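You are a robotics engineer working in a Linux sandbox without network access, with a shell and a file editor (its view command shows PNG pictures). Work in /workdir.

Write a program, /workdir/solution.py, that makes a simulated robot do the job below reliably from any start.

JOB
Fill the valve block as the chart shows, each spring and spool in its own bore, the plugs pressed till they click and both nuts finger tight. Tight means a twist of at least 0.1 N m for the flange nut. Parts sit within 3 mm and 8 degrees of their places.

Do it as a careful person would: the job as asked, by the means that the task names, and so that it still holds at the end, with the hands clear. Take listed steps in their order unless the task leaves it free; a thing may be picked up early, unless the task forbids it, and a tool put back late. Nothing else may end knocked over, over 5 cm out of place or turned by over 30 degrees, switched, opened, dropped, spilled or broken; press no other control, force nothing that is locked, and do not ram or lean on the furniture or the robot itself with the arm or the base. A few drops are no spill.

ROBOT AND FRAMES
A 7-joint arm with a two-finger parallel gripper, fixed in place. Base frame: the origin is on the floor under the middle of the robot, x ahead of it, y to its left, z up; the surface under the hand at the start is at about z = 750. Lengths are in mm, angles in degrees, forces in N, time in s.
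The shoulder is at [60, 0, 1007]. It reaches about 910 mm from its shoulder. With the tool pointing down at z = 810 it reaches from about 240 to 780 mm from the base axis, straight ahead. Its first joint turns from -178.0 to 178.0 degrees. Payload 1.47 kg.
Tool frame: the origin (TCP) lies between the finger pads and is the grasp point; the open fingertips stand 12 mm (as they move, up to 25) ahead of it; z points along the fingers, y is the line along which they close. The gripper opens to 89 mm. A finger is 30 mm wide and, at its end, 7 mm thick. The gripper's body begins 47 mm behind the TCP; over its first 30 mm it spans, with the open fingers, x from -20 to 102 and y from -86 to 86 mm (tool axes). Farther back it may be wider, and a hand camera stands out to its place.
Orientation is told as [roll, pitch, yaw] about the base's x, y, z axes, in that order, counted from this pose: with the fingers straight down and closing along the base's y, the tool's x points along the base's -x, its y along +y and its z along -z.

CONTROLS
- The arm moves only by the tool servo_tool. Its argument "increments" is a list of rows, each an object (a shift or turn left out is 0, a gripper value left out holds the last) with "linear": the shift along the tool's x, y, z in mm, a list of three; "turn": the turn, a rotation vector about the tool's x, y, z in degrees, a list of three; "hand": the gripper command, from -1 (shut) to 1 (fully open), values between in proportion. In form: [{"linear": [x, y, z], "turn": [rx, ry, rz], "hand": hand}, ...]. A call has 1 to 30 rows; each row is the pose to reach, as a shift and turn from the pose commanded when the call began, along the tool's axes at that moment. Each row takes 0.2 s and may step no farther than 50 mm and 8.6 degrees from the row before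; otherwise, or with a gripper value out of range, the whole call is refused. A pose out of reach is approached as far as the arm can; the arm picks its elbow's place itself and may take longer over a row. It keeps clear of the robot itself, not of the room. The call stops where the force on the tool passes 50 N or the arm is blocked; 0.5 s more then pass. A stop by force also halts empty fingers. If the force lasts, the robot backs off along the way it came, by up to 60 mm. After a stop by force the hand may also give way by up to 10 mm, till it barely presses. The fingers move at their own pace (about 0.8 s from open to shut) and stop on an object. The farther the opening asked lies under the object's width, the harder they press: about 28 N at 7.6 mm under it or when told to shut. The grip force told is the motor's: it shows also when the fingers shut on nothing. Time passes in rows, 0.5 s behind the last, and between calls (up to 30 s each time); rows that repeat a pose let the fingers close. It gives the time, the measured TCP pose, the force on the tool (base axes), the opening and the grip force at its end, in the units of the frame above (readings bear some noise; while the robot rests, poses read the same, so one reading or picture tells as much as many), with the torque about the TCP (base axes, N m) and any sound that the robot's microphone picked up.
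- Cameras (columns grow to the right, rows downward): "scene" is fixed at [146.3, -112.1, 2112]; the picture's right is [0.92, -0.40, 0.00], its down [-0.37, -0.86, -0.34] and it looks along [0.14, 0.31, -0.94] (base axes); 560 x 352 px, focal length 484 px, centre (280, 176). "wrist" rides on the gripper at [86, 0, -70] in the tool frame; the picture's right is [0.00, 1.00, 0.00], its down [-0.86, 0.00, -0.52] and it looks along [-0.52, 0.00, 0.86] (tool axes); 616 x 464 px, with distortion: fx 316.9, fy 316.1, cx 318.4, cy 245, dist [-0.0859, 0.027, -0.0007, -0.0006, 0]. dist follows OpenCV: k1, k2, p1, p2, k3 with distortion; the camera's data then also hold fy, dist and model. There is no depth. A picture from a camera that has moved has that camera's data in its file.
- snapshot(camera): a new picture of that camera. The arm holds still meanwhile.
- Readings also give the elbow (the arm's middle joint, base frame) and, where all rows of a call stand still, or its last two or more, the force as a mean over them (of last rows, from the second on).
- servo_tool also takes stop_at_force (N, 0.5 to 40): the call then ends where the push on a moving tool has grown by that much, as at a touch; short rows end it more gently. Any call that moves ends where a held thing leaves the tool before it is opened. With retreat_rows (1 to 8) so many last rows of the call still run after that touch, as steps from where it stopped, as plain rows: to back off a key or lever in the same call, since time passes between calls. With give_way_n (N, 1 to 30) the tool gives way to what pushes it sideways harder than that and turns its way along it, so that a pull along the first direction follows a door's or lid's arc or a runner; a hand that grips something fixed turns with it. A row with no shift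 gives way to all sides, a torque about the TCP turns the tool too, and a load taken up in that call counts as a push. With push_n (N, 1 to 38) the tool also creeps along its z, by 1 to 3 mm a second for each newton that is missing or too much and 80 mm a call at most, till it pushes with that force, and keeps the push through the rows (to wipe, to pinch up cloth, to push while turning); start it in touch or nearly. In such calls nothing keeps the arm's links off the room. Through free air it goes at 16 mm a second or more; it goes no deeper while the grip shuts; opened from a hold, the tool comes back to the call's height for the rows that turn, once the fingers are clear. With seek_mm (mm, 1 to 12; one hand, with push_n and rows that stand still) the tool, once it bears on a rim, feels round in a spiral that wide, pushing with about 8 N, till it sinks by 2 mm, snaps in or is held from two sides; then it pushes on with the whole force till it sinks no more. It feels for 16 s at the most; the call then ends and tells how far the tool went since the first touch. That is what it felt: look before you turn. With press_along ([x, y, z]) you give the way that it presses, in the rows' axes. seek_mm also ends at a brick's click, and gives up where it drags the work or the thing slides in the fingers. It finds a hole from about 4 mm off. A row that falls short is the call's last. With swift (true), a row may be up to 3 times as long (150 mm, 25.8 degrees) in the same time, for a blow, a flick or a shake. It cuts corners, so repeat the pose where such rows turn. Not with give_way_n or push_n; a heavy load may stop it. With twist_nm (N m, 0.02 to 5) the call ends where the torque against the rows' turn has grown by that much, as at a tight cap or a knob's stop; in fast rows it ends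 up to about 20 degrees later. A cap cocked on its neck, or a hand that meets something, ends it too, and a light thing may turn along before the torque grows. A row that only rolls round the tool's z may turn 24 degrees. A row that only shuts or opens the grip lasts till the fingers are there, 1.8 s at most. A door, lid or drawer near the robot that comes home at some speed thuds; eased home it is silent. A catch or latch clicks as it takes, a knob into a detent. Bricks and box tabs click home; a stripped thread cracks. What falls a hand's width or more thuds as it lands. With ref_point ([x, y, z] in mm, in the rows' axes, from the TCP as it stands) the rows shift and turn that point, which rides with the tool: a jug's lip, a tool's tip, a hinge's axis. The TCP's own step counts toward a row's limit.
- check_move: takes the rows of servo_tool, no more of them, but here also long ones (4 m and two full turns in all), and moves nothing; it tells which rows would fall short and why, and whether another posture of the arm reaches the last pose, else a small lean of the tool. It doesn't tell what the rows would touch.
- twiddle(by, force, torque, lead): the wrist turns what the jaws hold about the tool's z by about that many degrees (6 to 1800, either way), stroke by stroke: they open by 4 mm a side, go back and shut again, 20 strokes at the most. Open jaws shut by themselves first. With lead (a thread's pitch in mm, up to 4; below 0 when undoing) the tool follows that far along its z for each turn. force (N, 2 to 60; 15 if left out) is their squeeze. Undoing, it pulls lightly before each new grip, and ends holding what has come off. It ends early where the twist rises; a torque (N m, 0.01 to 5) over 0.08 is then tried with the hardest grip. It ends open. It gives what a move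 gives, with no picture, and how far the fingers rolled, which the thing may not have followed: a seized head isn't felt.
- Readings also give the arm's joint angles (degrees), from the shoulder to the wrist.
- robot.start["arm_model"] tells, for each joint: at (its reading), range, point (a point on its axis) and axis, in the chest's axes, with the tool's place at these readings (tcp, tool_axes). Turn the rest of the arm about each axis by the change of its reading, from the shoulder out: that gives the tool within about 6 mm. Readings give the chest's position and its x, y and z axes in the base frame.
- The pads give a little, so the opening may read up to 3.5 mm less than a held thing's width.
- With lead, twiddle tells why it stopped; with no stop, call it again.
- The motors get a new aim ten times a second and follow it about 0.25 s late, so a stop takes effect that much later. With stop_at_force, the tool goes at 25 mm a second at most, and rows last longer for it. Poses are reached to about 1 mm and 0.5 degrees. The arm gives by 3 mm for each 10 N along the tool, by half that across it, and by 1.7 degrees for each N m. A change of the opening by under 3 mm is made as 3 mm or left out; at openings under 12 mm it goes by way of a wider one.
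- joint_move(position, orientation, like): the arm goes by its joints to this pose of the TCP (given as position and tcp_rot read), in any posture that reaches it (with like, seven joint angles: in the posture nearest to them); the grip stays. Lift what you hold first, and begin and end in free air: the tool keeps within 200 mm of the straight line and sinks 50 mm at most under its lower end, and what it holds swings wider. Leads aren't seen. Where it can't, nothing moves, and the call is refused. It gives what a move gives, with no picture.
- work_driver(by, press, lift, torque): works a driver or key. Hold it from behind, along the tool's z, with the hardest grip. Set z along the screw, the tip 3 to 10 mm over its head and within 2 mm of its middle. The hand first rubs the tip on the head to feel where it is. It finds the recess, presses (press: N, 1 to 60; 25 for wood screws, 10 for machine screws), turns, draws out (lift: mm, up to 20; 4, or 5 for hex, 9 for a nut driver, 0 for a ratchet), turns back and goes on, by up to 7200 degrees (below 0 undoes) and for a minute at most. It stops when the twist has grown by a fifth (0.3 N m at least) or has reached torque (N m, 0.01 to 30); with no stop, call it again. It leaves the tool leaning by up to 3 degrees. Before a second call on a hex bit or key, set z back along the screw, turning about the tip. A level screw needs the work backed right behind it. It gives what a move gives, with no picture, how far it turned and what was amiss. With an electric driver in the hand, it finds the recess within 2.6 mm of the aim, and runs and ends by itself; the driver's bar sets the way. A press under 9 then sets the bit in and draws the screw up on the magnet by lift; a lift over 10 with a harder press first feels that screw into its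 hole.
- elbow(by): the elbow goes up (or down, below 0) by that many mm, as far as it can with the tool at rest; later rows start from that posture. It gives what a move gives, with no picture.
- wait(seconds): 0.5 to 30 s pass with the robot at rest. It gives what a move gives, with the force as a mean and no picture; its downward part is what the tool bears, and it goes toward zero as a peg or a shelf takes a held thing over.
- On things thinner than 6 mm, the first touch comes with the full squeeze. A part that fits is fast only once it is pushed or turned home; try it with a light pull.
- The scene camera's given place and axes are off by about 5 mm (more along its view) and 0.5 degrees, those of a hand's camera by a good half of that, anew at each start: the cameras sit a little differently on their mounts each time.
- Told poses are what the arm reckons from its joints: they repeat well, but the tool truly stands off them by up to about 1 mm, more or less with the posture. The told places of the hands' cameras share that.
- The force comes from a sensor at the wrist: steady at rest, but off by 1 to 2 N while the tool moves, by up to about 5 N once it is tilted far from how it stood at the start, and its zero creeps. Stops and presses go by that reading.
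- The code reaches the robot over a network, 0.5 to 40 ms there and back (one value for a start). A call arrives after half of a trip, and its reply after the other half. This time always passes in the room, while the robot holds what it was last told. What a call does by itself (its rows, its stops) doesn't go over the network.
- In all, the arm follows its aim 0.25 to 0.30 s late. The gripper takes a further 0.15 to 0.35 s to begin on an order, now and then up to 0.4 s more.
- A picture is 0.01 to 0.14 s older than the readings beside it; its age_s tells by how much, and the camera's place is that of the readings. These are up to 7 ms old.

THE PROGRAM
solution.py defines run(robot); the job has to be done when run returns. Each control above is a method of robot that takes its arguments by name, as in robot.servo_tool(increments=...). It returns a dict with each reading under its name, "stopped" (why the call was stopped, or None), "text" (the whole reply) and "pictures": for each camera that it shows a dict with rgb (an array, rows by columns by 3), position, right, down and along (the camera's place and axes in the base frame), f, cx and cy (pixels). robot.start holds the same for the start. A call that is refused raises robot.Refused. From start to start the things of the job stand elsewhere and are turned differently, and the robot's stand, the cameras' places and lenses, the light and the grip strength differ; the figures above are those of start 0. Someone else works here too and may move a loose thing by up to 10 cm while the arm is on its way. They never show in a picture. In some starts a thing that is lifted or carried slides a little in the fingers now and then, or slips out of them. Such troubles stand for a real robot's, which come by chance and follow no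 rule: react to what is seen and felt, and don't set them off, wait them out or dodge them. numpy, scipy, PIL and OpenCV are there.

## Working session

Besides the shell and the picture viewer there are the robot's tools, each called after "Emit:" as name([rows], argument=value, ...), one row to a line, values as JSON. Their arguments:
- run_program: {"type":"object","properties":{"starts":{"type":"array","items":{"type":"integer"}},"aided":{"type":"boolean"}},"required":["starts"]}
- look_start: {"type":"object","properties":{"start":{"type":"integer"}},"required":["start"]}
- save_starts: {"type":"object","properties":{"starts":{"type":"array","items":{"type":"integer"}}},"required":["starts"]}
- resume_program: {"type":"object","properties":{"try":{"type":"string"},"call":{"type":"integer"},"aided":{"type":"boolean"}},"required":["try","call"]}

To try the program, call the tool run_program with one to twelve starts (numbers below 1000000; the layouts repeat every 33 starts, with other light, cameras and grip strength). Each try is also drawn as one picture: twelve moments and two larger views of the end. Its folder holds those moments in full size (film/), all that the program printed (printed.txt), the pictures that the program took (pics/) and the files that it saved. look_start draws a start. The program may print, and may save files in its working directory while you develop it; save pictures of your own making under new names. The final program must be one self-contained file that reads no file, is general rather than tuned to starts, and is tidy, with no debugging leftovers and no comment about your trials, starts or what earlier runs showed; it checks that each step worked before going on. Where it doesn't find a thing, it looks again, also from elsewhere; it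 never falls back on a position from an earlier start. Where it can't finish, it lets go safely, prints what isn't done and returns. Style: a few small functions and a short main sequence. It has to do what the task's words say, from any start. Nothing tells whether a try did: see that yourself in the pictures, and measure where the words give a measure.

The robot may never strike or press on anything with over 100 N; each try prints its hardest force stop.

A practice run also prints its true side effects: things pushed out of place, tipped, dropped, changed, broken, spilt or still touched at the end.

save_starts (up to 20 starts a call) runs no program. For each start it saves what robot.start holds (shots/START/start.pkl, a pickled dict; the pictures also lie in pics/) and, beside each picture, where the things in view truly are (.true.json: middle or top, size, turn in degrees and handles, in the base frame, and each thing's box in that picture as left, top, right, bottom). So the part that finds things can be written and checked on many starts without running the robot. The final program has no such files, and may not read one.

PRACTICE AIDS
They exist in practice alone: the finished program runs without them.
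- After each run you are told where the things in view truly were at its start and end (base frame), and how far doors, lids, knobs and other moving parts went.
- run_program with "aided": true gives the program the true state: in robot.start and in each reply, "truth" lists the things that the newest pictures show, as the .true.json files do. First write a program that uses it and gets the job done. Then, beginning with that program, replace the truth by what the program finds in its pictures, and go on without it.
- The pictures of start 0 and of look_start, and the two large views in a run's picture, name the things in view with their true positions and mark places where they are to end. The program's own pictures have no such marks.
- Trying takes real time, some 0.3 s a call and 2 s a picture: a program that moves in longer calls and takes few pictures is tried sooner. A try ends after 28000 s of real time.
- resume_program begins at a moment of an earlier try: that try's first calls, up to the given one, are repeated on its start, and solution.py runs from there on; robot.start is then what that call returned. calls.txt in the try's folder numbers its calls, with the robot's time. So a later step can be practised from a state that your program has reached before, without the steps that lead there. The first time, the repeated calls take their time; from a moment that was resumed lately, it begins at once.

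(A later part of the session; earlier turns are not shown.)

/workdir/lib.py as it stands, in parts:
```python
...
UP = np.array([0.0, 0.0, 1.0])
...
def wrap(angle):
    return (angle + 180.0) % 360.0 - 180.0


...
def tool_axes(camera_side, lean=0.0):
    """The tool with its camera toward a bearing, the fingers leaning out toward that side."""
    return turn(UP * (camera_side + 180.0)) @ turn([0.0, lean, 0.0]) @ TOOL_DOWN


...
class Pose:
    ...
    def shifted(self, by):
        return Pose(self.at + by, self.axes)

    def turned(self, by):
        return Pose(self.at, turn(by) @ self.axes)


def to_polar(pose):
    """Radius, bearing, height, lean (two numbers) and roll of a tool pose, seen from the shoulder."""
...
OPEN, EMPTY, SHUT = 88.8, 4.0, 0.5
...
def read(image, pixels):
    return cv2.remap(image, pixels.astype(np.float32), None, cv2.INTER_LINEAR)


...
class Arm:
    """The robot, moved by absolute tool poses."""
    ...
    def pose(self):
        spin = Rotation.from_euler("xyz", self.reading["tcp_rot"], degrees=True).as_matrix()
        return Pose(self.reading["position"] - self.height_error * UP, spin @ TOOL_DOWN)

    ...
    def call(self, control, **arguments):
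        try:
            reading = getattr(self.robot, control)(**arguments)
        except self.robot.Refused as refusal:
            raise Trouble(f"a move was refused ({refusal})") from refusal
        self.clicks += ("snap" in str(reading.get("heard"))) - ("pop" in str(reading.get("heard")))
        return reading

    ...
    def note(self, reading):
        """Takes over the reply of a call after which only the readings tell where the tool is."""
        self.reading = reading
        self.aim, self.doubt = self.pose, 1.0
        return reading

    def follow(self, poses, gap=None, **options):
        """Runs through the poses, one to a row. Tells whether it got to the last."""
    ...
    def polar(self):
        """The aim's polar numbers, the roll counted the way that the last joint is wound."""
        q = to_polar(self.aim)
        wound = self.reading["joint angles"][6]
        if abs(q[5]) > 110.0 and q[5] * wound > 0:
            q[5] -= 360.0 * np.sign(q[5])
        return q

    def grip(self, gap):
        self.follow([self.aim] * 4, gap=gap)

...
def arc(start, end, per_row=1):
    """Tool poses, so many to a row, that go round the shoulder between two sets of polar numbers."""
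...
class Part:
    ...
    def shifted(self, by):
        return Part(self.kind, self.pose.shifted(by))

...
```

Emit:
resume_program(try="026_start131", call=621, aided=true)

```text
start 131: the program ran to its end; ended at 1468 s after 107 calls; force stops 0; side effects: none; picture: runs/028_start131/film.png
truly, at the start (base frame, mm): purple spring middle [421.0, 519.0, 761.0], turned -154.0 degrees; gold spool middle [579.0, 269.0, 771.0], turned 96.0 degrees; blue spring middle [507.0, 322.0, 763.0], turned 21.0 degrees; silver spool middle [229.0, 442.0, 769.0], turned 15.0 degrees; yellow spring middle [428.0, 328.0, 760.0], turned 151.0 degrees; red spool middle [277.0, 490.0, 772.0], turned 85.0 degrees; green spring middle [513.0, 275.0, 762.0], turned -62.0 degrees; black spool middle [484.0, 225.0, 770.0], turned 172.0 degrees; retaining bar middle [707.0, 120.0, 764.0], turned -45.0 degrees; bore plug middle [527.0, 113.0, 760.0], turned -159.0 degrees; bore plug middle [519.0, 179.0, 760.0], turned -68.0 degrees; bore plug middle [653.0, -16.0, 760.0], turned -4.0 degrees; bore plug middle [625.0, 240.0, 760.0], turned 106.0 degrees; flange nut middle [460.0, 465.0, 755.0], turned 171.0 degrees; flange nut middle [584.0, 174.0, 755.0], turned 71.0 degrees
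truly, at the end (base frame, mm): retaining bar middle [601.0, 332.0, 849.0], turned -45.0 degrees; flange nut middle [544.0, 389.0, 857.0], turned 149.0 degrees; flange nut middle [658.0, 276.0, 857.0], turned 61.0 degrees; valve chart middle [777.0, 442.0, 908.0], turned -38.0 degrees
[{'name': 'flange nut', 'centre': [544.0, 389.0, 857.0], 'yaw': 153.0}, {'name': 'flange nut', 'centre': [658.0, 276.0, 857.0], 'yaw': 64.0}]
zero -0.03 open hand [0.01, 0.01, 0.01, 0.01, 0.01]
gaps [(13.2, 0), (14.7, -15), (14.7, -30), (14.3, -45)] 
turn, torque, gap [(0, 0.11, 13.2), (1, 0.12, 13.2), (2, 0.13, 13.2), (3, 0.13, 13.6), (4, 0.13, 13.6), (5, 0.16, 13.6), (6, 0.14, 13.6), (7, 0.14, 13.6), (8, 0.13, 13.6), (9, 0.13, 14.1)]
released 0.0
zero -0.02 open hand [0.0, -0.01, 0.0, -0.01, 0.01]
gaps [(14.7, 0), (14.1, -15), (13.6, -30), (14.7, -45)] 
turn, torque, gap [(0, 0.1, 13.6), (1, 0.15, 13.6), (2, 0.11, 13.6), (3, 0.11, 13.6), (4, 0.12, 13.6), (5, 0.13, 13.6), (6, 0.11, 14.1), (7, 0.12, 14.1), (8, 0.13, 14.1), (9, 0.11, 14.1)]
released 0.0
[{'name': 'flange nut', 'centre': [544.0, 389.0, 857.0], 'yaw': 149.0}, {'name': 'flange nut', 'centre': [658.0, 276.0, 857.0], 'yaw': 61.0}]
```

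```bash
cd /workdir; grep -h -i "twiddle" runs/024_start*/log.txt | cut -c1-420 | head -12
```

```text
 . twiddle {'by': 1080, 'lead': np.float64(1.25), 'torque': 0.2} [-80.1  -0.7  49.2] [-0.5, 0.3, 0.9] [-0.03, -0.07, -0.01] gap 22.5  {'fingers rolled': 1070.0, 'strokes': 7} 
 . twiddle {'by': 720, 'lead': np.float64(1.25), 'torque': 0.2} [-80.6  -0.6  46.3] [-0.3, 0.0, 0.7] [0.03, -0.05, -0.01] gap 21.2  {'fingers rolled': 720.0, 'strokes': 6} 
 . twiddle {'by': 720, 'lead': np.float64(1.25), 'torque': 0.2} [-80.4  -0.4  44.6] [0.0, 0.0, 0.8] [0.01, 0.0, -0.01] gap 21.2 the twist at the wrist rose to the torque asked for {'fingers rolled': 353.0, 'strokes': 5} 
 . twiddle {'by': 1080, 'lead': np.float64(1.25), 'torque': 0.2} [80.3 -0.5 47.8] [-0.3, 0.4, 0.6] [-0.07, -0.06, -0.02] gap 21.2  {'fingers rolled': 1060.0, 'strokes': 7} 
 . twiddle {'by': 720, 'lead': np.float64(1.25), 'torque': 0.2} [80.2 -0.  47.4] [-0.1, 0.5, 0.3] [-0.07, 0.0, -0.01] gap 21.2  {'fingers rolled': 720.0, 'strokes': 5} 
 . twiddle {'by': 720, 'lead': np.float64(1.25), 'torque': 0.2} [80.  -0.5 46.3] [0.2, 0.2, 0.4] [-0.03, 0.02, 0.0] gap 21.2 the twist at the wrist rose to the torque asked for {'fingers rolled': 387.0, 'strokes': 5} 
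 . twiddle {'by': 1080, 'lead': np.float64(1.25), 'torque': 0.2} [-80.2   0.   49. ] [0.4, 0.3, -0.2] [-0.05, 0.07, -0.01] gap 21.1  {'fingers rolled': 1060.0, 'strokes': 7} 
 . twiddle {'by': 720, 'lead': np.float64(1.25), 'torque': 0.2} [-80.6   0.2  45.9] [0.2, 0.0, 0.0] [-0.01, 0.03, -0.01] gap 21.1  {'fingers rolled': 720.0, 'strokes': 6} 
 . twiddle {'by': 720, 'lead': np.float64(1.25), 'torque': 0.2} [-80.7   0.5  44.5] [0.1, 0.5, 0.2] [-0.07, 0.01, -0.01] gap 20.5 the twist at the wrist rose to the torque asked for {'fingers rolled': 389.0, 'strokes': 5} 
 . twiddle {'by': 1080, 'lead': np.float64(1.25), 'torque': 0.2} [80.   0.  49.6] [0.1, 0.4, 0.1] [-0.06, 0.02, -0.01] gap 21.1  {'fingers rolled': 1060.0, 'strokes': 7} 
 . twiddle {'by': 720, 'lead': np.float64(1.25), 'torque': 0.2} [79.5 -0.5 47.1] [-0.1, 0.8, 0.2] [-0.11, 0.0, 0.0] gap 24.0  {'fingers rolled': 720.0, 'strokes': 6} 
 . twiddle {'by': 720, 'lead': np.float64(1.25), 'torque': 0.2} [79.2  0.  45.8] [-0.1, 0.6, 0.0] [-0.08, -0.01, -0.01] gap 23.5 the twist at the wrist rose to the torque asked for {'fingers rolled': 403.0, 'strokes': 5} 
```

```bash
cd /workdir && cat > probe.py <<'E'


def run(robot):
    arm = Arm(robot)
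    def nuts():
        r = arm.call("snapshot", camera="wrist")
        tr = r["truth"]; tr = tr["things"] if isinstance(tr, dict) else tr
        return [t for t in tr if "nut" in str(t.get("name"))]
    def yaw(at):
        ns = [t for t in nuts() if np.linalg.norm(np.array(t["centre"])[:2] - at[:2]) < 10]
        return (ns[0]["yaw"]) if ns else None
    first = nuts()
    home = arm.aim
    for i, t in enumerate(first):
        at = np.array(t["centre"], float)
        top = Pose(np.r_[at[:2], 940.0], tool_axes(0.0))
        arm.follow(arc(arm.polar(), to_polar(top)), gap=24.0)
        low = Pose(np.r_[at[:2], 880.0], top.axes)
        arm.follow([low.shifted(UP * h) for h in (40, 20, 10, 5, 0, 0)])
        print("nut", i, yaw(at))
        if i == 0:
            for tq in (0.2, 0.2, 0.25, 0.3, 0.3, 0.4, 0.6):
                r = arm.note(arm.call("twiddle", by=180, lead=1.25, torque=tq))
                print(tq, r["stopped"], r.get("fingers rolled"), r.get("strokes"), r.get("heard"), r["position"], yaw(at))
        else:
            r = arm.note(arm.call("twiddle", by=-30, lead=-1.25, torque=0.4))
            y = yaw(at)
            print("undone", r["stopped"], r.get("fingers rolled"), y)
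            arm.grip(24.0)
            a0 = (y - 30 + 30) % 60 - 30 + 0.0
            a0 = wrap(6 * (y - 30)) / 6
            arm.follow(arc(arm.polar(), to_polar(low.turned(UP * a0))))
            zero = arm.call("wait", seconds=1.0)["wrist_torque"][2]
            arm.grip(0.0)
            out = []
            for a in range(0, 60, 3):
                arm.follow([low.turned(UP * (a0 - a))] * 3)
                out.append((a, round(arm.call("wait", seconds=1.0)["wrist_torque"][2] - zero, 2), arm.gap, yaw(at)))
            print(out)
        arm.grip(24.0)
        arm.follow([arm.aim.shifted(UP * h) for h in (10, 30, 60)])
    arm.follow(arc(arm.polar(), to_polar(home)), gap=OPEN)
E
(cat lib.py probe.py) > solution.py; python -c "import solution"
```

```text
(no output)
```

Emit:
resume_program(try="026_start131", call=621, aided=true)

```text
start 131: the program ran to its end; ended at 1541 s after 93 calls; force stops 0; side effects: none; picture: runs/029_start131/film.png
truly, at the start (base frame, mm): purple spring middle [421.0, 519.0, 761.0], turned -154.0 degrees; gold spool middle [579.0, 269.0, 771.0], turned 96.0 degrees; blue spring middle [507.0, 322.0, 763.0], turned 21.0 degrees; silver spool middle [229.0, 442.0, 769.0], turned 15.0 degrees; yellow spring middle [428.0, 328.0, 760.0], turned 151.0 degrees; red spool middle [277.0, 490.0, 772.0], turned 85.0 degrees; green spring middle [513.0, 275.0, 762.0], turned -62.0 degrees; black spool middle [484.0, 225.0, 770.0], turned 172.0 degrees; retaining bar middle [707.0, 120.0, 764.0], turned -45.0 degrees; bore plug middle [527.0, 113.0, 760.0], turned -159.0 degrees; bore plug middle [519.0, 179.0, 760.0], turned -68.0 degrees; bore plug middle [653.0, -16.0, 760.0], turned -4.0 degrees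; bore plug middle [625.0, 240.0, 760.0], turned 106.0 degrees; flange nut middle [460.0, 465.0, 755.0], turned 171.0 degrees; flange nut middle [584.0, 174.0, 755.0], turned 71.0 degrees
truly, at the end (base frame, mm): retaining bar middle [601.0, 332.0, 849.0], turned -45.0 degrees; flange nut middle [544.0, 389.0, 857.0], turned 148.0 degrees; flange nut middle [658.0, 276.0, 857.0], turned 63.0 degrees; valve chart middle [777.0, 442.0, 908.0], turned -38.0 degrees
nut 0 153.0
0.2 the twist at the wrist rose to the torque asked for 1.0 2 None [543.8, 388.7, 879.9] 152.0
0.2 None 180.0 3 None [543.6, 388.8, 879.2] 151.0
0.25 None 180.0 3 None [543.9, 388.2, 878.3] 150.0
0.3 None 180.0 3 None [544.7, 388.7, 877.7] 149.0
0.3 None 180.0 4 None [545.3, 388.8, 877.2] 149.0
0.4 None 180.0 4 None [544.6, 388.8, 877.0] 148.0
0.6 None 180.0 3 None [544.9, 388.9, 876.9] 148.0
nut 1 64.0
undone None -30.0 64.0
[(0, 0.01, 13.2, 64.0), (3, 0.12, 13.2, 64.0), (6, 0.12, 13.6, 64.0), (9, 0.12, 14.1, 63.0), (12, 0.13, 14.1, 63.0), (15, 0.1, 14.3, 63.0), (18, 0.11, 14.3, 62.0), (21, 0.11, 14.7, 62.0), (24, 0.12, 14.7, 62.0), (27, 0.11, 14.7, 62.0), (30, 0.09, 14.7, 62.0), (33, 0.08, 14.7, 62.0), (36, 0.07, 14.7, 62.0), (39, 0.03, 14.7, 62.0), (42, 0.02, 14.7, 62.0), (45, -0.01, 14.7, 62.0), (48, -0.07, 14.3, 62.0), (51, -0.07, 14.1, 62.0), (54, -0.07, 14.1, 62.0), (57, -0.11, 13.6, 62.0)]
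```

```bash
cd /workdir && for d in runs/026_start*; do echo -n "$d: "; grep -c twiddle $d/calls.txt; done; grep -n twiddle runs/026_start131/calls.txt; grep -h -c "twiddle {" runs/02[1-4]_start*/log.txt | sort -n | uniq -c
cat > probe.py <<'E'


def run(robot):
    arm = Arm(robot)
    def yaw():
        r = arm.call("snapshot", camera="wrist")
        tr = r["truth"]; tr = tr["things"] if isinstance(tr, dict) else tr
        ns = [t for t in tr if "nut" in str(t.get("name")) and np.linalg.norm(np.array(t["centre"])[:2] - arm.pose.at[:2]) < 10]
        return (ns[0]["yaw"]) if ns else None
    print("begin", yaw(), arm.pose.at)
    for _ in range(6):
        r = arm.note(arm.call("twiddle", by=120, lead=1.25, torque=0.04))
        print(r["stopped"], r.get("fingers rolled"), r.get("strokes"), r["position"], yaw())
        if r["stopped"]:
            break
    low = Pose(arm.pose.at, tool_axes(0.0))
    for rep in range(3):
        y = yaw()
        arm.grip(24.0)
        a0 = wrap(6 * (y - 30)) / 6
        arm.follow(arc(arm.polar(), to_polar(low.turned(UP * a0))))
        zero = arm.call("wait", seconds=1.0)["wrist_torque"][2]
        arm.grip(0.0)
        out = []
        for a in range(0, 30, 2):
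            arm.follow([low.turned(UP * (a0 - a))] * 3)
            out.append((a, round(arm.call("wait", seconds=0.5)["wrist_torque"][2] - zero, 2), arm.gap, yaw()))
        print(out)
    arm.grip(24.0)
    arm.follow([arm.aim.shifted(UP * h) for h in (10, 30, 60)])
E
(cat lib.py probe.py) > solution.py; python -c "import solution"
```

```text
runs/026_start101: 6
runs/026_start104: 6
runs/026_start107: 6
runs/026_start110: 6
runs/026_start113: 6
runs/026_start116: 6
runs/026_start119: 6
runs/026_start122: 6
runs/026_start125: 6
runs/026_start128: 6
runs/026_start131: 6
runs/026_start133: 6
542:542 987.5 s twiddle
557:557 1055.8 s twiddle
558:558 1091.9 s twiddle
589:589 1199.3 s twiddle
605:605 1258.1 s twiddle
606:606 1293.4 s twiddle
      5 0
     25 6
```

Emit:
resume_program(try="026_start131", call=605, aided=true)

```text
start 131: the program ran to its end; ended at 1452 s after 159 calls; force stops 0; side effects: none; picture: runs/030_start131/film.png
truly, at the start (base frame, mm): purple spring middle [421.0, 519.0, 761.0], turned -154.0 degrees; gold spool middle [579.0, 269.0, 771.0], turned 96.0 degrees; blue spring middle [507.0, 322.0, 763.0], turned 21.0 degrees; silver spool middle [229.0, 442.0, 769.0], turned 15.0 degrees; yellow spring middle [428.0, 328.0, 760.0], turned 151.0 degrees; red spool middle [277.0, 490.0, 772.0], turned 85.0 degrees; green spring middle [513.0, 275.0, 762.0], turned -62.0 degrees; black spool middle [484.0, 225.0, 770.0], turned 172.0 degrees; retaining bar middle [707.0, 120.0, 764.0], turned -45.0 degrees; bore plug middle [527.0, 113.0, 760.0], turned -159.0 degrees; bore plug middle [519.0, 179.0, 760.0], turned -68.0 degrees; bore plug middle [653.0, -16.0, 760.0], turned -4.0 degrees; bore plug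 middle [625.0, 240.0, 760.0], turned 106.0 degrees; flange nut middle [460.0, 465.0, 755.0], turned 171.0 degrees; flange nut middle [584.0, 174.0, 755.0], turned 71.0 degrees
truly, at the end (base frame, mm): retaining bar middle [601.0, 332.0, 849.0], turned -45.0 degrees; flange nut middle [544.0, 389.0, 857.0], turned 153.0 degrees; flange nut middle [658.0, 276.0, 857.0], turned 59.0 degrees; valve chart middle [777.0, 442.0, 908.0], turned -38.0 degrees; pinion pin middle [823.0, -88.0, 772.0], turned -45.0 degrees; planet pinion middle [972.0, 18.0, 760.0], turned -24.0 degrees; planet pinion middle [912.0, -42.0, 760.0], turned -38.0 degrees
begin 75.0 [656.8 275.9 879.2]
None 120.0 2 [657.7, 276.3, 878.9] -45.0
None 120.0 2 [657.1, 275.7, 877.9] -165.0
the twist at the wrist rose to the torque asked for 80.0 3 [657.0, 275.7, 877.1] 87.0
[(0, 0.0, 12.8, 87.0), (2, 0.02, 12.8, 85.0), (4, 0.03, 12.8, 83.0), (6, 0.03, 13.2, 82.0), (8, 0.04, 13.2, 80.0), (10, 0.05, 13.2, 78.0), (12, 0.04, 13.2, 76.0), (14, 0.06, 13.2, 75.0), (16, 0.07, 13.2, 73.0), (18, 0.06, 13.2, 71.0), (20, 0.11, 13.2, 70.0), (22, 0.09, 13.2, 68.0), (24, 0.11, 13.6, 67.0), (26, 0.11, 13.6, 66.0), (28, 0.11, 13.6, 65.0)]
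[(0, 0.02, 12.8, 65.0), (2, 0.07, 13.2, 65.0), (4, 0.16, 13.2, 64.0), (6, 0.15, 13.6, 64.0), (8, 0.13, 13.6, 64.0), (10, 0.12, 14.1, 63.0), (12, 0.1, 14.1, 63.0), (14, 0.09, 14.3, 63.0), (16, 0.13, 14.3, 62.0), (18, 0.09, 14.3, 62.0), (20, 0.1, 14.3, 62.0), (22, 0.09, 14.7, 62.0), (24, 0.08, 14.7, 62.0), (26, 0.09, 14.7, 62.0), (28, 0.09, 14.7, 61.0)]
[(0, 0.05, 13.2, 61.0), (2, 0.14, 13.2, 61.0), (4, 0.16, 13.6, 61.0), (6, 0.16, 13.6, 61.0), (8, 0.16, 13.6, 60.0), (10, 0.14, 14.1, 60.0), (12, 0.14, 14.1, 60.0), (14, 0.15, 14.3, 59.0), (16, 0.11, 14.3, 59.0), (18, 0.13, 14.3, 59.0), (20, 0.11, 14.7, 59.0), (22, 0.07, 14.7, 59.0), (24, 0.11, 14.7, 59.0), (26, 0.1, 14.7, 59.0), (28, 0.08, 14.7, 59.0)]
```

```bash
cd /workdir
cat > probe.py <<'E'


def run(robot):
    arm = Arm(robot)
    def yaw():
        r = arm.call("snapshot", camera="wrist")
        tr = r["truth"]; tr = tr["things"] if isinstance(tr, dict) else tr
        ns = [t for t in tr if "nut" in str(t.get("name")) and np.linalg.norm(np.array(t["centre"])[:2] - arm.pose.at[:2]) < 10]
        return (ns[0]["yaw"]) if ns else None
    def tw(**k):
        r = arm.note(arm.call("twiddle", **k))
        print(k, r["stopped"], r.get("fingers rolled"), r.get("strokes"), r["position"], yaw())
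    tw(by=720, lead=1.25, torque=0.2)
    tw(by=360, force=60, torque=1.0)
    tw(by=360, force=60, torque=1.0)
    low = Pose(arm.pose.at, tool_axes(0.0))
    def back():
        arm.grip(24.0)
        arm.follow(arc(arm.polar(), to_polar(low.turned(UP * 60))))
        arm.grip(0.0)
    for step in (8, 24, 24):
        back()
        arm.follow([low.turned(UP * (60 - a)) for a in range(step, 121, step)])
        print("roll", step, arm.reading["wrist_torque"], arm.reading["wrist_force"], arm.pose.at, yaw())
    for push in (10, 20, 30):
        back()
        r = arm.note(arm.call("servo_tool", increments=[{}] * 10 + [{"turn": [0, 0, 3.0 * n]} for n in range(1, 21)], push_n=push))
        print("push", push, r["stopped"], r["wrist_torque"], r["wrist_force"], r["finger_gap"], arm.pose.at, yaw())
        arm.follow([arm.aim.shifted(UP * (low.at[2] - arm.aim.at[2]))])
    arm.grip(24.0)
    arm.follow([arm.aim.shifted(UP * h) for h in (10, 30, 60)])
E
(cat lib.py probe.py) > solution.py; python -c "import solution"
```

```text
(no output)
```

Emit:
resume_program(try="026_start131", call=605, aided=true)

```text
start 131: the program crashed; ended at 1401 s after 20 calls; force stops 0; side effects: valve nut1 is still touched; picture: runs/031_start131/film.png
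truly, at the start (base frame, mm): purple spring middle [421.0, 519.0, 761.0], turned -154.0 degrees; gold spool middle [579.0, 269.0, 771.0], turned 96.0 degrees; blue spring middle [507.0, 322.0, 763.0], turned 21.0 degrees; silver spool middle [229.0, 442.0, 769.0], turned 15.0 degrees; yellow spring middle [428.0, 328.0, 760.0], turned 151.0 degrees; red spool middle [277.0, 490.0, 772.0], turned 85.0 degrees; green spring middle [513.0, 275.0, 762.0], turned -62.0 degrees; black spool middle [484.0, 225.0, 770.0], turned 172.0 degrees; retaining bar middle [707.0, 120.0, 764.0], turned -45.0 degrees; bore plug middle [527.0, 113.0, 760.0], turned -159.0 degrees; bore plug middle [519.0, 179.0, 760.0], turned -68.0 degrees; bore plug middle [653.0, -16.0, 760.0], turned -4.0 degrees; bore plug middle [625.0, 240.0, 760.0], turned 106.0 degrees; flange nut middle [460.0, 465.0, 755.0], turned 171.0 degrees; flange nut middle [584.0, 174.0, 755.0], turned 71.0 degrees
truly, at the end (base frame, mm): retaining bar middle [601.0, 332.0, 849.0], turned -45.0 degrees; bore plug middle [614.0, 320.0, 836.0], turned 159.0 degrees; bore plug middle [639.0, 294.0, 836.0], turned -126.0 degrees; bore plug middle [563.0, 371.0, 836.0], turned -49.0 degrees; bore plug middle [588.0, 345.0, 836.0], turned 152.0 degrees; flange nut middle [658.0, 276.0, 857.0], turned 62.0 degrees; valve chart middle [777.0, 442.0, 908.0], turned -38.0 degrees; pinion pin middle [823.0, -88.0, 772.0], turned -45.0 degrees; planet pinion middle [972.0, 18.0, 760.0], turned -24.0 degrees; planet pinion middle [912.0, -42.0, 760.0], turned -38.0 degrees
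{'by': 720, 'lead': 1.25, 'torque': 0.2} the twist at the wrist rose to the torque asked for 319.0 4 [657.1, 275.4, 877.6] 64.0
{'by': 360, 'force': 60, 'torque': 1.0} None 360.0 7 [657.2, 275.9, 877.3] 62.0
{'by': 360, 'force': 60, 'torque': 1.0} None 360.0 3 [657.1, 276.0, 877.4] 62.0
roll 8 [-0.11, 0.05, 0.06] [-1.7, -0.4, 0.5] [656.9 276.2 877.3] 62.0
roll 24 [-0.11, 0.03, 0.09] [-0.9, -0.8, 0.0] [657.1 275.9 877.1] 62.0
Traceback (most recent call last):
  File "solution.py", line 373, in call
    reading = getattr(self.robot, control)(**arguments)
Refused: row 1 steps farther than a row can; nothing moved

The above exception was the direct cause of the following exception:

Traceback (most recent call last):
  File "solution.py", line 1595, in run
    arm.follow([low.turned(UP * (60 - a)) for a in range(step, 121, step)])
    ~~~~~~~~~~^^^^^^^^^^^^^^^^^^^^^^^^^^^^^^^^^^^^^^^^^^^^^^^^^^^^^^^^^^^^^
  File "solution.py", line 399, in follow
    reading = self.call("servo_tool", increments=rows, **options)
  File "solution.py", line 375, in call
    raise Trouble(f"a move was refused ({refusal})") from refusal
<run_path>.Trouble: a move was refused (row 1 steps farther than a row can; nothing moved)
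```

```bash
cd /workdir && python - <<'E'
s=open('probe.py').read()
s=s.replace('''    tw(by=360, force=60, torque=1.0)
    tw(by=360, force=60, torque=1.0)
''','')
s=s.replace('for step in (8, 24, 24):','for step in ():')
s=s.replace('for push in (10, 20, 30):','for push in (10, 10, 20, 20, 30, 30):')
open('probe.py','w').write(s)
E
(cat lib.py probe.py) > solution.py; python -c "import solution"
```

```text
(no output)
```

Emit:
resume_program(try="026_start131", call=605, aided=true)

```text
start 131: the program ran to its end; ended at 1382 s after 40 calls; force stops 0; side effects: none; picture: runs/032_start131/film.png
truly, at the start (base frame, mm): purple spring middle [421.0, 519.0, 761.0], turned -154.0 degrees; gold spool middle [579.0, 269.0, 771.0], turned 96.0 degrees; blue spring middle [507.0, 322.0, 763.0], turned 21.0 degrees; silver spool middle [229.0, 442.0, 769.0], turned 15.0 degrees; yellow spring middle [428.0, 328.0, 760.0], turned 151.0 degrees; red spool middle [277.0, 490.0, 772.0], turned 85.0 degrees; green spring middle [513.0, 275.0, 762.0], turned -62.0 degrees; black spool middle [484.0, 225.0, 770.0], turned 172.0 degrees; retaining bar middle [707.0, 120.0, 764.0], turned -45.0 degrees; bore plug middle [527.0, 113.0, 760.0], turned -159.0 degrees; bore plug middle [519.0, 179.0, 760.0], turned -68.0 degrees; bore plug middle [653.0, -16.0, 760.0], turned -4.0 degrees; bore plug middle [625.0, 240.0, 760.0], turned 106.0 degrees; flange nut middle [460.0, 465.0, 755.0], turned 171.0 degrees; flange nut middle [584.0, 174.0, 755.0], turned 71.0 degrees
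truly, at the end (base frame, mm): retaining bar middle [601.0, 332.0, 849.0], turned -45.0 degrees; bore plug middle [614.0, 320.0, 836.0], turned 159.0 degrees; bore plug middle [639.0, 294.0, 836.0], turned -126.0 degrees; bore plug middle [563.0, 371.0, 836.0], turned -49.0 degrees; bore plug middle [588.0, 345.0, 836.0], turned 152.0 degrees; flange nut middle [544.0, 389.0, 857.0], turned 153.0 degrees; flange nut middle [658.0, 276.0, 857.0], turned 58.0 degrees; valve chart middle [777.0, 442.0, 908.0], turned -38.0 degrees; pinion pin middle [823.0, -88.0, 772.0], turned -45.0 degrees; planet pinion middle [912.0, -42.0, 760.0], turned -38.0 degrees; planet pinion middle [972.0, 18.0, 760.0], turned -24.0 degrees
{'by': 720, 'lead': 1.25, 'torque': 0.2} the twist at the wrist rose to the torque asked for 319.0 4 [657.1, 275.4, 877.6] 64.0
push 10 None [-0.15, 0.07, 0.1] [0.9, 0.3, 10.2] 14.7 [660.1 275.3 876.8] 62.0
push 10 None [-0.1, 0.02, 0.08] [1.4, 0.4, 9.4] 14.7 [656.5 275.6 876.8] 62.0
push 20 None [-0.18, 0.01, 0.12] [0.9, -0.6, 19.8] 14.7 [660.  275.6 876.3] 60.0
push 20 None [-0.05, 0.0, 0.12] [2.6, -0.5, 19.0] 14.7 [657.2 275.5 876.6] 60.0
push 30 None [-0.2, 0.04, 0.15] [3.7, -0.6, 28.3] 14.7 [659.9 275.3 876.3] 59.0
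push 30 None [-0.19, 0.0, 0.12] [0.6, -2.0, 30.0] 14.7 [656.7 275.8 876.5] 58.0
```

```bash
cd /workdir && cat devrun.py | head -70; grep -l "grasp" runs/*/log.txt runs/*/printed.txt 2>/dev/null | head
```

```text
# ================= dev tracing
import pickle,time,functools,traceback
LOG=open('log.txt','w')
np.set_printoptions(precision=2,suppress=True,linewidth=200)
D={'n':0,'depth':0,'truth':[],'cell':None,'calls':0,'t':0}
def log(*a): print(' '*D['depth']+' '.join(map(str,a)),file=LOG,flush=True)
def save(v,name,**kw):
    d={k:x for k,x in v.__dict__.items() if k not in('edges','colours','clear')}
    pickle.dump(d|{'camera':v.camera.__dict__,'tool':v.tool.__dict__}|kw,open(name+'.pkl','wb'))
SKIP=('time','position','tcp_rot','wrist_force','wrist_torque','finger_gap','grasp_force','joint angles','stopped','text','truth','pictures','elbow','chest position','chest axes',"joints allow a turn about the tool's z of",'stops so far','mean force')
def bf(p): return D['cell'].block.into(p).round(1) if D['cell'] else np.round(p,1)
def terr(p):
    c=[t for t in D['truth'] if t['name']==p.kind.name]
    if not c: return ''
    t=min(c,key=lambda t:np.linalg.norm(t['centre']-p.pose.at))
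    return f" err{(p.pose.at-np.r_[t['centre'][:2],np.mean(t['foot_top_z'])]).round(1)}t{t['tilt']}"
def fmt(x):
    if isinstance(x,Part): return f"<{x.kind.name} {bf(x.pose.at)} ax{x.axis[2]:.2f} s{x.score:.2f}{terr(x)}>"
    if isinstance(x,Move):
        t=tilt_of(x.grip);b=bearing(D['cell'].block.axes[:,0])
        return f"<move c{x.cost:.1f} lean {lean_for(x.part,t,x.pick_side):.0f}/{lean_for(x.goal,t,x.place_side):.0f} side {wrap(x.pick_side-b):.0f}/{wrap(x.place_side-b):.0f} grip {x.grip.at[0]:.0f},{x.grip.at[2]-24.7:.0f} goal {bf(x.goal.pose.at)}>"
    if isinstance(x,Pose): return f"P{bf(x.at)}"
    if isinstance(x,(Round,Slab)): return x.name
    if isinstance(x,(list,tuple)): return '['+' '.join(fmt(y) for y in x)+']'
    if isinstance(x,(Cell,View,Relief,Arm)): return ''
    if isinstance(x,float): return f'{x:.2f}'
    return str(x)
def trace(f,args=True):
    @functools.wraps(f)
    def g(*a,**k):
        if a and isinstance(a[0],Cell) and hasattr(a[0],'block'): D['cell']=a[0]
        if args: log(f"{f.__name__}({' '.join(fmt(x) for x in a)[:150]}) call {D['calls']} t{D['t']:.0f}")
        D['depth']+=1
        try: r=f(*a,**k)
        except Trouble as e: log('TROUBLE',e);raise
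        finally: D['depth']-=1
        if r is not None or not args: log(f"{f.__name__} ->",fmt(r))
        return r
    return g
class Spy:
    def __init__(s,r): s.r=r;s.start=r.start;s.Refused=r.Refused
    def __getattr__(s,name):
        def call(**k):
            r=getattr(s.r,name)(**k);D['calls']+=1;D['t']=r.get('time',D['t'])
            if r.get('truth') and name=='snapshot': D['truth']=r['truth']
            extra={a:b for a,b in r.items() if a not in SKIP and not a.startswith('stopped')}
            if name=='check_move':
                if 'every row' not in r['text']: log('check_move',r['text'][:200])
            elif name not in('snapshot','wait') and (r['stopped'] or extra or 'out of reach' in r['text'] or name!='servo_tool' or 'push_n' in k):
                log('.',name,{a:b for a,b in k.items() if a not in('increments','press_along','position','orientation','like')},bf(np.array(r['position'])),r['wrist_force'],r['wrist_torque'],'gap',r['finger_gap'],(r['stopped'] or '')[:110],extra or '',r['joint angles'] if 'reach' in r['text'] or name in('elbow','joint_move') else '')
                pass
            return r
        return call
_look=Arm.look
def look(arm):
    v=_look(arm);c=D['cell'];D['n']+=1
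    h=c.held if c else None
    save(v,'v%03d'%D['n'],truth=D['truth'],held=h and (h.kind.name,h.pose.__dict__),block=c and c.block.__dict__)
    s=''
    if h:
        ts=[t for t in D['truth'] if t['name']==h.kind.name]
        if ts:
            q=min((arm.pose.into(np.r_[t['centre'][:2],np.mean(t['foot_top_z'])]) for t in ts),key=np.linalg.norm)
            s=f"held off {(q-h.pose.at).round(1)} tilt {[t['tilt'] for t in ts]} gap {arm.gap}"
    log('look',D['n'],s,'j',np.round(arm.reading['joint angles']).astype(int)[[2,4,5,6]])
    return v
Arm.look=look
def inblock(cell,x):
runs/007_start0/log.txt
runs/008_start16/log.txt
runs/008_start21/log.txt
runs/008_start27/log.txt
runs/008_start29/log.txt
runs/010_start18/log.txt
runs/011_start31/log.txt
runs/012_start0/log.txt
runs/004_start0/printed.txt
runs/005_start0/printed.txt
```

```bash
cd /workdir && cat > solution.py <<'E'
def run(robot):
    r = robot.servo_tool(increments=[{"hand": -1}] * 10)
    r = robot.wait(seconds=1.0)
    print("grip", r["grasp_force"], r["finger_gap"])
E
grep -h -o "grasp_force': [0-9.]*" runs/008_start*/log.txt | sort | uniq -c | sort -k3 -n | tail -20; for d in runs/008_start* runs/010_start18 runs/011_start31 runs/012_start0; do echo $d $(grep -h -o "grasp_force.\{0,10\}" $d/log.txt | sort | uniq -c | sort -n | tail -3| tr '\n' ' '); done
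```

```text
runs/008_start16 2 grasp_force: 0.1
runs/008_start21 2 grasp_force: 0.1
runs/008_start27 1 grasp_force: 0.0 2 grasp_force: 0.1
runs/008_start29 1 grasp_force: 0.0 1 grasp_force: 0.1
runs/010_start18 1 grasp_force: 0.0
runs/011_start31 1 grasp_force: 0.0
runs/012_start0 1 grasp_force: 0.1
```

Emit:
run_program(starts=[131,101,104,107,110,113,116,119], aided=true)

```text
start 131: the program ran to its end; ended at 5 s after 2 calls; force stops 0; side effects: none; picture: runs/033_start131/film.png
truly, at the start (base frame, mm): purple spring middle [421.0, 519.0, 761.0], turned -154.0 degrees; gold spool middle [579.0, 269.0, 771.0], turned 96.0 degrees; blue spring middle [507.0, 322.0, 763.0], turned 21.0 degrees; silver spool middle [229.0, 442.0, 769.0], turned 15.0 degrees; yellow spring middle [428.0, 328.0, 760.0], turned 151.0 degrees; red spool middle [277.0, 490.0, 772.0], turned 85.0 degrees; green spring middle [513.0, 275.0, 762.0], turned -62.0 degrees; black spool middle [484.0, 225.0, 770.0], turned 172.0 degrees; retaining bar middle [707.0, 120.0, 764.0], turned -45.0 degrees; bore plug middle [527.0, 113.0, 760.0], turned -159.0 degrees; bore plug middle [519.0, 179.0, 760.0], turned -68.0 degrees; bore plug middle [653.0, -16.0, 760.0], turned -4.0 degrees; bore plug middle [625.0, 240.0, 760.0], turned 106.0 degrees; flange nut middle [460.0, 465.0, 755.0], turned 171.0 degrees; flange nut middle [584.0, 174.0, 755.0], turned 71.0 degrees
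truly, at the end (base frame, mm): purple spring middle [421.0, 519.0, 761.0], turned -154.0 degrees; gold spool middle [579.0, 269.0, 771.0], turned 96.0 degrees; blue spring middle [507.0, 322.0, 763.0], turned 21.0 degrees; silver spool middle [229.0, 442.0, 769.0], turned 15.0 degrees; yellow spring middle [428.0, 328.0, 760.0], turned 151.0 degrees; red spool middle [277.0, 490.0, 772.0], turned 85.0 degrees; green spring middle [513.0, 275.0, 762.0], turned -62.0 degrees; black spool middle [484.0, 225.0, 770.0], turned 172.0 degrees; retaining bar middle [707.0, 120.0, 764.0], turned -45.0 degrees; bore plug middle [527.0, 113.0, 760.0], turned -159.0 degrees; bore plug middle [519.0, 179.0, 760.0], turned -68.0 degrees; bore plug middle [653.0, -16.0, 760.0], turned -4.0 degrees; bore plug middle [625.0, 240.0, 760.0], turned 106.0 degrees; flange nut middle [460.0, 465.0, 755.0], turned 171.0 degrees; flange nut middle [584.0, 174.0, 755.0], turned 71.0 degrees
grip 21.4 0.0

start 101: the program ran to its end; ended at 5 s after 2 calls; force stops 0; side effects: none; picture: runs/033_start101/film.png
truly, at the start (base frame, mm): purple spring middle [487.0, 14.0, 761.0], turned 51.0 degrees; gold spool middle [652.0, 102.0, 771.0], turned 60.0 degrees; blue spring middle [391.0, 38.0, 763.0], turned 90.0 degrees; silver spool middle [685.0, -8.0, 769.0], turned 132.0 degrees; yellow spring middle [608.0, -145.0, 766.0], turned -61.0 degrees; green spring middle [700.0, 256.0, 762.0], turned -147.0 degrees; black spool middle [405.0, -116.0, 770.0], turned 4.0 degrees; retaining bar middle [535.0, -265.0, 764.0], turned -90.0 degrees; bore plug middle [453.0, -383.0, 760.0], turned -29.0 degrees; bore plug middle [599.0, -299.0, 760.0], turned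 -29.0 degrees; bore plug middle [546.0, -34.0, 760.0], turned -55.0 degrees; bore plug middle [467.0, -325.0, 760.0], turned -45.0 degrees; flange nut middle [456.0, -45.0, 755.0], turned 71.0 degrees; flange nut middle [740.0, -251.0, 755.0], turned 129.0 degrees
truly, at the end (base frame, mm): purple spring middle [487.0, 14.0, 761.0], turned 51.0 degrees; gold spool middle [652.0, 102.0, 771.0], turned 60.0 degrees; blue spring middle [391.0, 38.0, 763.0], turned 90.0 degrees; silver spool middle [685.0, -8.0, 769.0], turned 132.0 degrees; yellow spring middle [608.0, -145.0, 766.0], turned -61.0 degrees; green spring middle [700.0, 256.0, 762.0], turned -147.0 degrees; black spool middle [405.0, -116.0, 770.0], turned 4.0 degrees; retaining bar middle [535.0, -265.0, 764.0], turned -90.0 degrees; bore plug middle [453.0, -383.0, 760.0], turned -29.0 degrees; bore plug middle [599.0, -299.0, 760.0], turned -29.0 degrees; bore plug middle [546.0, -34.0, 760.0], turned -55.0 degrees; bore plug middle [467.0, -325.0, 760.0], turned -45.0 degrees; flange nut middle [456.0, -45.0, 755.0], turned 71.0 degrees; flange nut middle [740.0, -251.0, 755.0], turned 129.0 degrees
grip 21.0 0.0

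start 104: the program ran to its end; ended at 5 s after 2 calls; force stops 0; side effects: none; picture: runs/033_start104/film.png
truly, at the start (base frame, mm): purple spring middle [222.0, 503.0, 761.0], turned 141.0 degrees; gold spool middle [534.0, 325.0, 771.0], turned 150.0 degrees; blue spring middle [286.0, 403.0, 763.0], turned -46.0 degrees; silver spool middle [612.0, 277.0, 769.0], turned 36.0 degrees; yellow spring middle [498.0, 549.0, 760.0], turned -23.0 degrees; red spool middle [311.0, 384.0, 772.0], turned -49.0 degrees; green spring middle [422.0, 272.0, 762.0], turned -68.0 degrees; black spool middle [232.0, 554.0, 770.0], turned -150.0 degrees; retaining bar middle [707.0, 191.0, 764.0], turned -45.0 degrees; bore plug middle [514.0, 195.0, 760.0], turned 45.0 degrees; bore plug middle [730.0, 358.0, 760.0], turned -142.0 degrees; bore plug middle [752.0, 243.0, 760.0], turned -149.0 degrees; bore plug middle [719.0, 296.0, 760.0], turned 54.0 degrees; flange nut middle [480.0, 382.0, 755.0], turned 58.0 degrees; flange nut middle [834.0, 199.0, 755.0], turned 31.0 degrees; seal kit middle [226.0, 665.0, 759.0], turned 41.0 degrees
truly, at the end (base frame, mm): purple spring middle [222.0, 503.0, 761.0], turned 141.0 degrees; gold spool middle [534.0, 325.0, 771.0], turned 150.0 degrees; blue spring middle [286.0, 403.0, 763.0], turned -46.0 degrees; silver spool middle [612.0, 277.0, 769.0], turned 36.0 degrees; yellow spring middle [498.0, 549.0, 760.0], turned -23.0 degrees; red spool middle [311.0, 384.0, 772.0], turned -49.0 degrees; green spring middle [422.0, 272.0, 762.0], turned -68.0 degrees; black spool middle [232.0, 554.0, 770.0], turned -150.0 degrees; retaining bar middle [707.0, 191.0, 764.0], turned -45.0 degrees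; bore plug middle [514.0, 195.0, 760.0], turned 45.0 degrees; bore plug middle [730.0, 358.0, 760.0], turned -142.0 degrees; bore plug middle [752.0, 243.0, 760.0], turned -149.0 degrees; bore plug middle [719.0, 296.0, 760.0], turned 54.0 degrees; flange nut middle [480.0, 382.0, 755.0], turned 58.0 degrees; flange nut middle [834.0, 199.0, 755.0], turned 31.0 degrees; seal kit middle [226.0, 665.0, 759.0], turned 41.0 degrees
grip 22.6 0.0

start 107: the program ran to its end; ended at 5 s after 2 calls; force stops 0; side effects: none; picture: runs/033_start107/film.png
truly, at the start (base frame, mm): purple spring middle [386.0, 298.0, 761.0], turned 4.0 degrees; gold spool middle [223.0, 562.0, 771.0], turned -159.0 degrees; blue spring middle [471.0, 294.0, 763.0], turned 33.0 degrees; silver spool middle [179.0, 494.0, 769.0], turned 79.0 degrees; red spool middle [453.0, 471.0, 772.0], turned -121.0 degrees; green spring middle [662.0, 202.0, 762.0], turned 132.0 degrees; black spool middle [253.0, 322.0, 770.0], turned 156.0 degrees; retaining bar middle [636.0, 120.0, 764.0], turned -45.0 degrees; bore plug middle [333.0, 229.0, 760.0], turned -160.0 degrees; bore plug middle [568.0, 422.0, 760.0], turned -28.0 degrees; bore plug middle [663.0, -34.0, 760.0], turned 153.0 degrees; bore plug middle [530.0, 231.0, 760.0], turned -173.0 degrees; flange nut middle [442.0, 208.0, 755.0], turned -161.0 degrees; flange nut middle [408.0, 241.0, 755.0], turned 38.0 degrees
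truly, at the end (base frame, mm): purple spring middle [386.0, 298.0, 761.0], turned 4.0 degrees; gold spool middle [223.0, 562.0, 771.0], turned -159.0 degrees; blue spring middle [471.0, 294.0, 763.0], turned 33.0 degrees; silver spool middle [179.0, 494.0, 769.0], turned 79.0 degrees; red spool middle [453.0, 471.0, 772.0], turned -121.0 degrees; green spring middle [662.0, 202.0, 762.0], turned 132.0 degrees; black spool middle [253.0, 322.0, 770.0], turned 156.0 degrees; retaining bar middle [636.0, 120.0, 764.0], turned -45.0 degrees; bore plug middle [333.0, 229.0, 760.0], turned -160.0 degrees; bore plug middle [568.0, 422.0, 760.0], turned -28.0 degrees; bore plug middle [663.0, -34.0, 760.0], turned 153.0 degrees; bore plug middle [530.0, 231.0, 760.0], turned -173.0 degrees; flange nut middle [442.0, 208.0, 755.0], turned -161.0 degrees; flange nut middle [408.0, 241.0, 755.0], turned 38.0 degrees
grip 22.9 0.0

start 110: the program ran to its end; ended at 5 s after 2 calls; force stops 0; side effects: none; picture: runs/033_start110/film.png
truly, at the start (base frame, mm): purple spring middle [480.0, 242.0, 761.0], turned -146.0 degrees; gold spool middle [506.0, 457.0, 777.0], turned 137.0 degrees; blue spring middle [476.0, 582.0, 763.0], turned -134.0 degrees; silver spool middle [331.0, 628.0, 769.0], turned -124.0 degrees; yellow spring middle [699.0, 444.0, 760.0], turned -122.0 degrees; red spool middle [275.0, 442.0, 772.0], turned -64.0 degrees; green spring middle [312.0, 663.0, 762.0], turned 127.0 degrees; black spool middle [479.0, 379.0, 770.0], turned 149.0 degrees; retaining bar middle [707.0, 191.0, 764.0], turned -45.0 degrees; bore plug middle [640.0, 476.0, 760.0], turned 170.0 degrees; bore plug middle [729.0, 404.0, 760.0],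 turned -19.0 degrees; bore plug middle [528.0, 298.0, 760.0], turned -86.0 degrees; bore plug middle [510.0, 180.0, 760.0], turned -22.0 degrees; flange nut middle [615.0, 271.0, 755.0], turned 133.0 degrees; flange nut middle [604.0, 168.0, 755.0], turned -179.0 degrees
truly, at the end (base frame, mm): purple spring middle [480.0, 242.0, 761.0], turned -146.0 degrees; gold spool middle [506.0, 457.0, 777.0], turned 137.0 degrees; blue spring middle [476.0, 582.0, 763.0], turned -134.0 degrees; silver spool middle [331.0, 628.0, 769.0], turned -124.0 degrees; yellow spring middle [699.0, 444.0, 760.0], turned -122.0 degrees; red spool middle [275.0, 442.0, 772.0], turned -64.0 degrees; green spring middle [312.0, 663.0, 762.0], turned 127.0 degrees; black spool middle [479.0, 379.0, 770.0], turned 149.0 degrees; retaining bar middle [707.0, 191.0, 764.0], turned -45.0 degrees; bore plug middle [640.0, 476.0, 760.0], turned 170.0 degrees; bore plug middle [729.0, 404.0, 760.0], turned -19.0 degrees; bore plug middle [528.0, 298.0, 760.0], turned -86.0 degrees; bore plug middle [510.0, 180.0, 760.0], turned -22.0 degrees; flange nut middle [615.0, 271.0, 755.0], turned 133.0 degrees; flange nut middle [604.0, 168.0, 755.0], turned -179.0 degrees
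grip 21.7 0.0

start 113: the program ran to its end; ended at 5 s after 2 calls; force stops 0; side effects: none; picture: runs/033_start113/film.png
truly, at the start (base frame, mm): purple spring middle [413.0, 464.0, 765.0], turned 86.0 degrees; gold spool middle [366.0, 712.0, 771.0], turned -79.0 degrees; blue spring middle [236.0, 482.0, 763.0], turned -175.0 degrees; silver spool middle [246.0, 651.0, 769.0], turned 9.0 degrees; yellow spring middle [440.0, 579.0, 760.0], turned -53.0 degrees; red spool middle [549.0, 535.0, 772.0], turned -24.0 degrees; green spring middle [490.0, 332.0, 762.0], turned 88.0 degrees; black spool middle [314.0, 483.0, 768.0], turned -156.0 degrees; retaining bar middle [672.0, 226.0, 764.0], turned -45.0 degrees; bore plug middle [797.0, 94.0, 760.0], turned -95.0 degrees; bore plug middle [711.0, 112.0, 760.0], turned -117.0 degrees; bore plug middle [555.0, 217.0, 760.0], turned 175.0 degrees; bore plug middle [415.0, 357.0, 760.0], turned 173.0 degrees; flange nut middle [596.0, 129.0, 755.0], turned 91.0 degrees; flange nut middle [522.0, 363.0, 755.0], turned -3.0 degrees
truly, at the end (base frame, mm): purple spring middle [413.0, 464.0, 765.0], turned 86.0 degrees; gold spool middle [366.0, 712.0, 771.0], turned -79.0 degrees; blue spring middle [236.0, 482.0, 763.0], turned -175.0 degrees; silver spool middle [246.0, 651.0, 769.0], turned 9.0 degrees; yellow spring middle [440.0, 579.0, 760.0], turned -53.0 degrees; red spool middle [549.0, 535.0, 772.0], turned -24.0 degrees; green spring middle [490.0, 332.0, 762.0], turned 88.0 degrees; black spool middle [314.0, 483.0, 768.0], turned -156.0 degrees; retaining bar middle [672.0, 226.0, 764.0], turned -45.0 degrees; bore plug middle [797.0, 94.0, 760.0], turned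 -95.0 degrees; bore plug middle [711.0, 112.0, 760.0], turned -117.0 degrees; bore plug middle [555.0, 217.0, 760.0], turned 175.0 degrees; bore plug middle [415.0, 357.0, 760.0], turned 173.0 degrees; flange nut middle [596.0, 129.0, 755.0], turned 91.0 degrees; flange nut middle [522.0, 363.0, 755.0], turned -3.0 degrees
grip 19.5 0.0

start 116: the program ran to its end; ended at 5 s after 2 calls; force stops 0; side effects: none; picture: runs/033_start116/film.png
truly, at the start (base frame, mm): purple spring middle [421.0, 212.0, 761.0], turned 134.0 degrees; gold spool middle [521.0, 290.0, 771.0], turned 62.0 degrees; blue spring middle [410.0, 423.0, 763.0], turned -45.0 degrees; silver spool middle [263.0, 358.0, 769.0], turned -87.0 degrees; yellow spring middle [464.0, 297.0, 760.0], turned 2.0 degrees; red spool middle [435.0, 648.0, 772.0], turned -43.0 degrees; green spring middle [479.0, 586.0, 762.0], turned -75.0 degrees; black spool middle [187.0, 464.0, 770.0], turned -82.0 degrees; retaining bar middle [636.0, 191.0, 764.0], turned -45.0 degrees; bore plug middle [831.0, 188.0, 760.0], turned 63.0 degrees; bore plug middle [604.0, 102.0, 760.0], turned 88.0 degrees; bore plug middle [775.0, 135.0, 760.0], turned 45.0 degrees; bore plug middle [438.0, 375.0, 760.0], turned -17.0 degrees; flange nut middle [480.0, 336.0, 755.0], turned -112.0 degrees; flange nut middle [684.0, 352.0, 755.0], turned 81.0 degrees
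truly, at the end (base frame, mm): purple spring middle [421.0, 212.0, 761.0], turned 134.0 degrees; gold spool middle [521.0, 290.0, 771.0], turned 62.0 degrees; blue spring middle [410.0, 423.0, 763.0], turned -45.0 degrees; silver spool middle [263.0, 358.0, 769.0], turned -87.0 degrees; yellow spring middle [464.0, 297.0, 760.0], turned 2.0 degrees; red spool middle [435.0, 648.0, 772.0], turned -43.0 degrees; green spring middle [479.0, 586.0, 762.0], turned -75.0 degrees; black spool middle [187.0, 464.0, 770.0], turned -82.0 degrees; retaining bar middle [636.0, 191.0, 764.0], turned -45.0 degrees; bore plug middle [831.0, 188.0, 760.0], turned 63.0 degrees; bore plug middle [604.0, 102.0, 760.0], turned 88.0 degrees; bore plug middle [775.0, 135.0, 760.0], turned 45.0 degrees; bore plug middle [438.0, 375.0, 760.0], turned -17.0 degrees; flange nut middle [480.0, 336.0, 755.0], turned -112.0 degrees; flange nut middle [684.0, 352.0, 755.0], turned 81.0 degrees
grip 22.1 0.0

start 119: the program ran to its end; ended at 5 s after 2 calls; force stops 0; side effects: none; picture: runs/033_start119/film.png
truly, at the start (base frame, mm): purple spring middle [630.0, 0.0, 761.0], turned 142.0 degrees; gold spool middle [415.0, 261.0, 771.0], turned -96.0 degrees; blue spring middle [415.0, 226.0, 763.0], turned 19.0 degrees; silver spool middle [689.0, 105.0, 769.0], turned -30.0 degrees; yellow spring middle [423.0, 397.0, 760.0], turned 34.0 degrees; red spool middle [471.0, 250.0, 772.0], turned 49.0 degrees; green spring middle [379.0, 284.0, 762.0], turned 69.0 degrees; black spool middle [492.0, 206.0, 770.0], turned -89.0 degrees; retaining bar middle [535.0, -65.0, 764.0], turned -90.0 degrees; bore plug middle [686.0, 267.0, 760.0], turned -86.0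 degrees; bore plug middle [412.0, 164.0, 760.0], turned 175.0 degrees; bore plug middle [425.0, 36.0, 760.0], turned -171.0 degrees; bore plug middle [708.0, -153.0, 760.0], turned -97.0 degrees; flange nut middle [607.0, -41.0, 755.0], turned -41.0 degrees; flange nut middle [559.0, 196.0, 755.0], turned -4.0 degrees
truly, at the end (base frame, mm): purple spring middle [630.0, 0.0, 761.0], turned 142.0 degrees; gold spool middle [415.0, 261.0, 771.0], turned -96.0 degrees; blue spring middle [415.0, 226.0, 763.0], turned 19.0 degrees; silver spool middle [689.0, 105.0, 769.0], turned -30.0 degrees; yellow spring middle [423.0, 397.0, 760.0], turned 34.0 degrees; red spool middle [471.0, 250.0, 772.0], turned 49.0 degrees; green spring middle [379.0, 284.0, 762.0], turned 69.0 degrees; black spool middle [492.0, 206.0, 770.0], turned -89.0 degrees; retaining bar middle [535.0, -65.0, 764.0], turned -90.0 degrees; bore plug middle [686.0, 267.0, 760.0], turned -86.0 degrees; bore plug middle [412.0, 164.0, 760.0], turned 175.0 degrees; bore plug middle [425.0, 36.0, 760.0], turned -171.0 degrees; bore plug middle [708.0, -153.0, 760.0], turned -97.0 degrees; flange nut middle [607.0, -41.0, 755.0], turned -41.0 degrees; flange nut middle [559.0, 196.0, 755.0], turned -4.0 degrees
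grip 18.4 0.0
```

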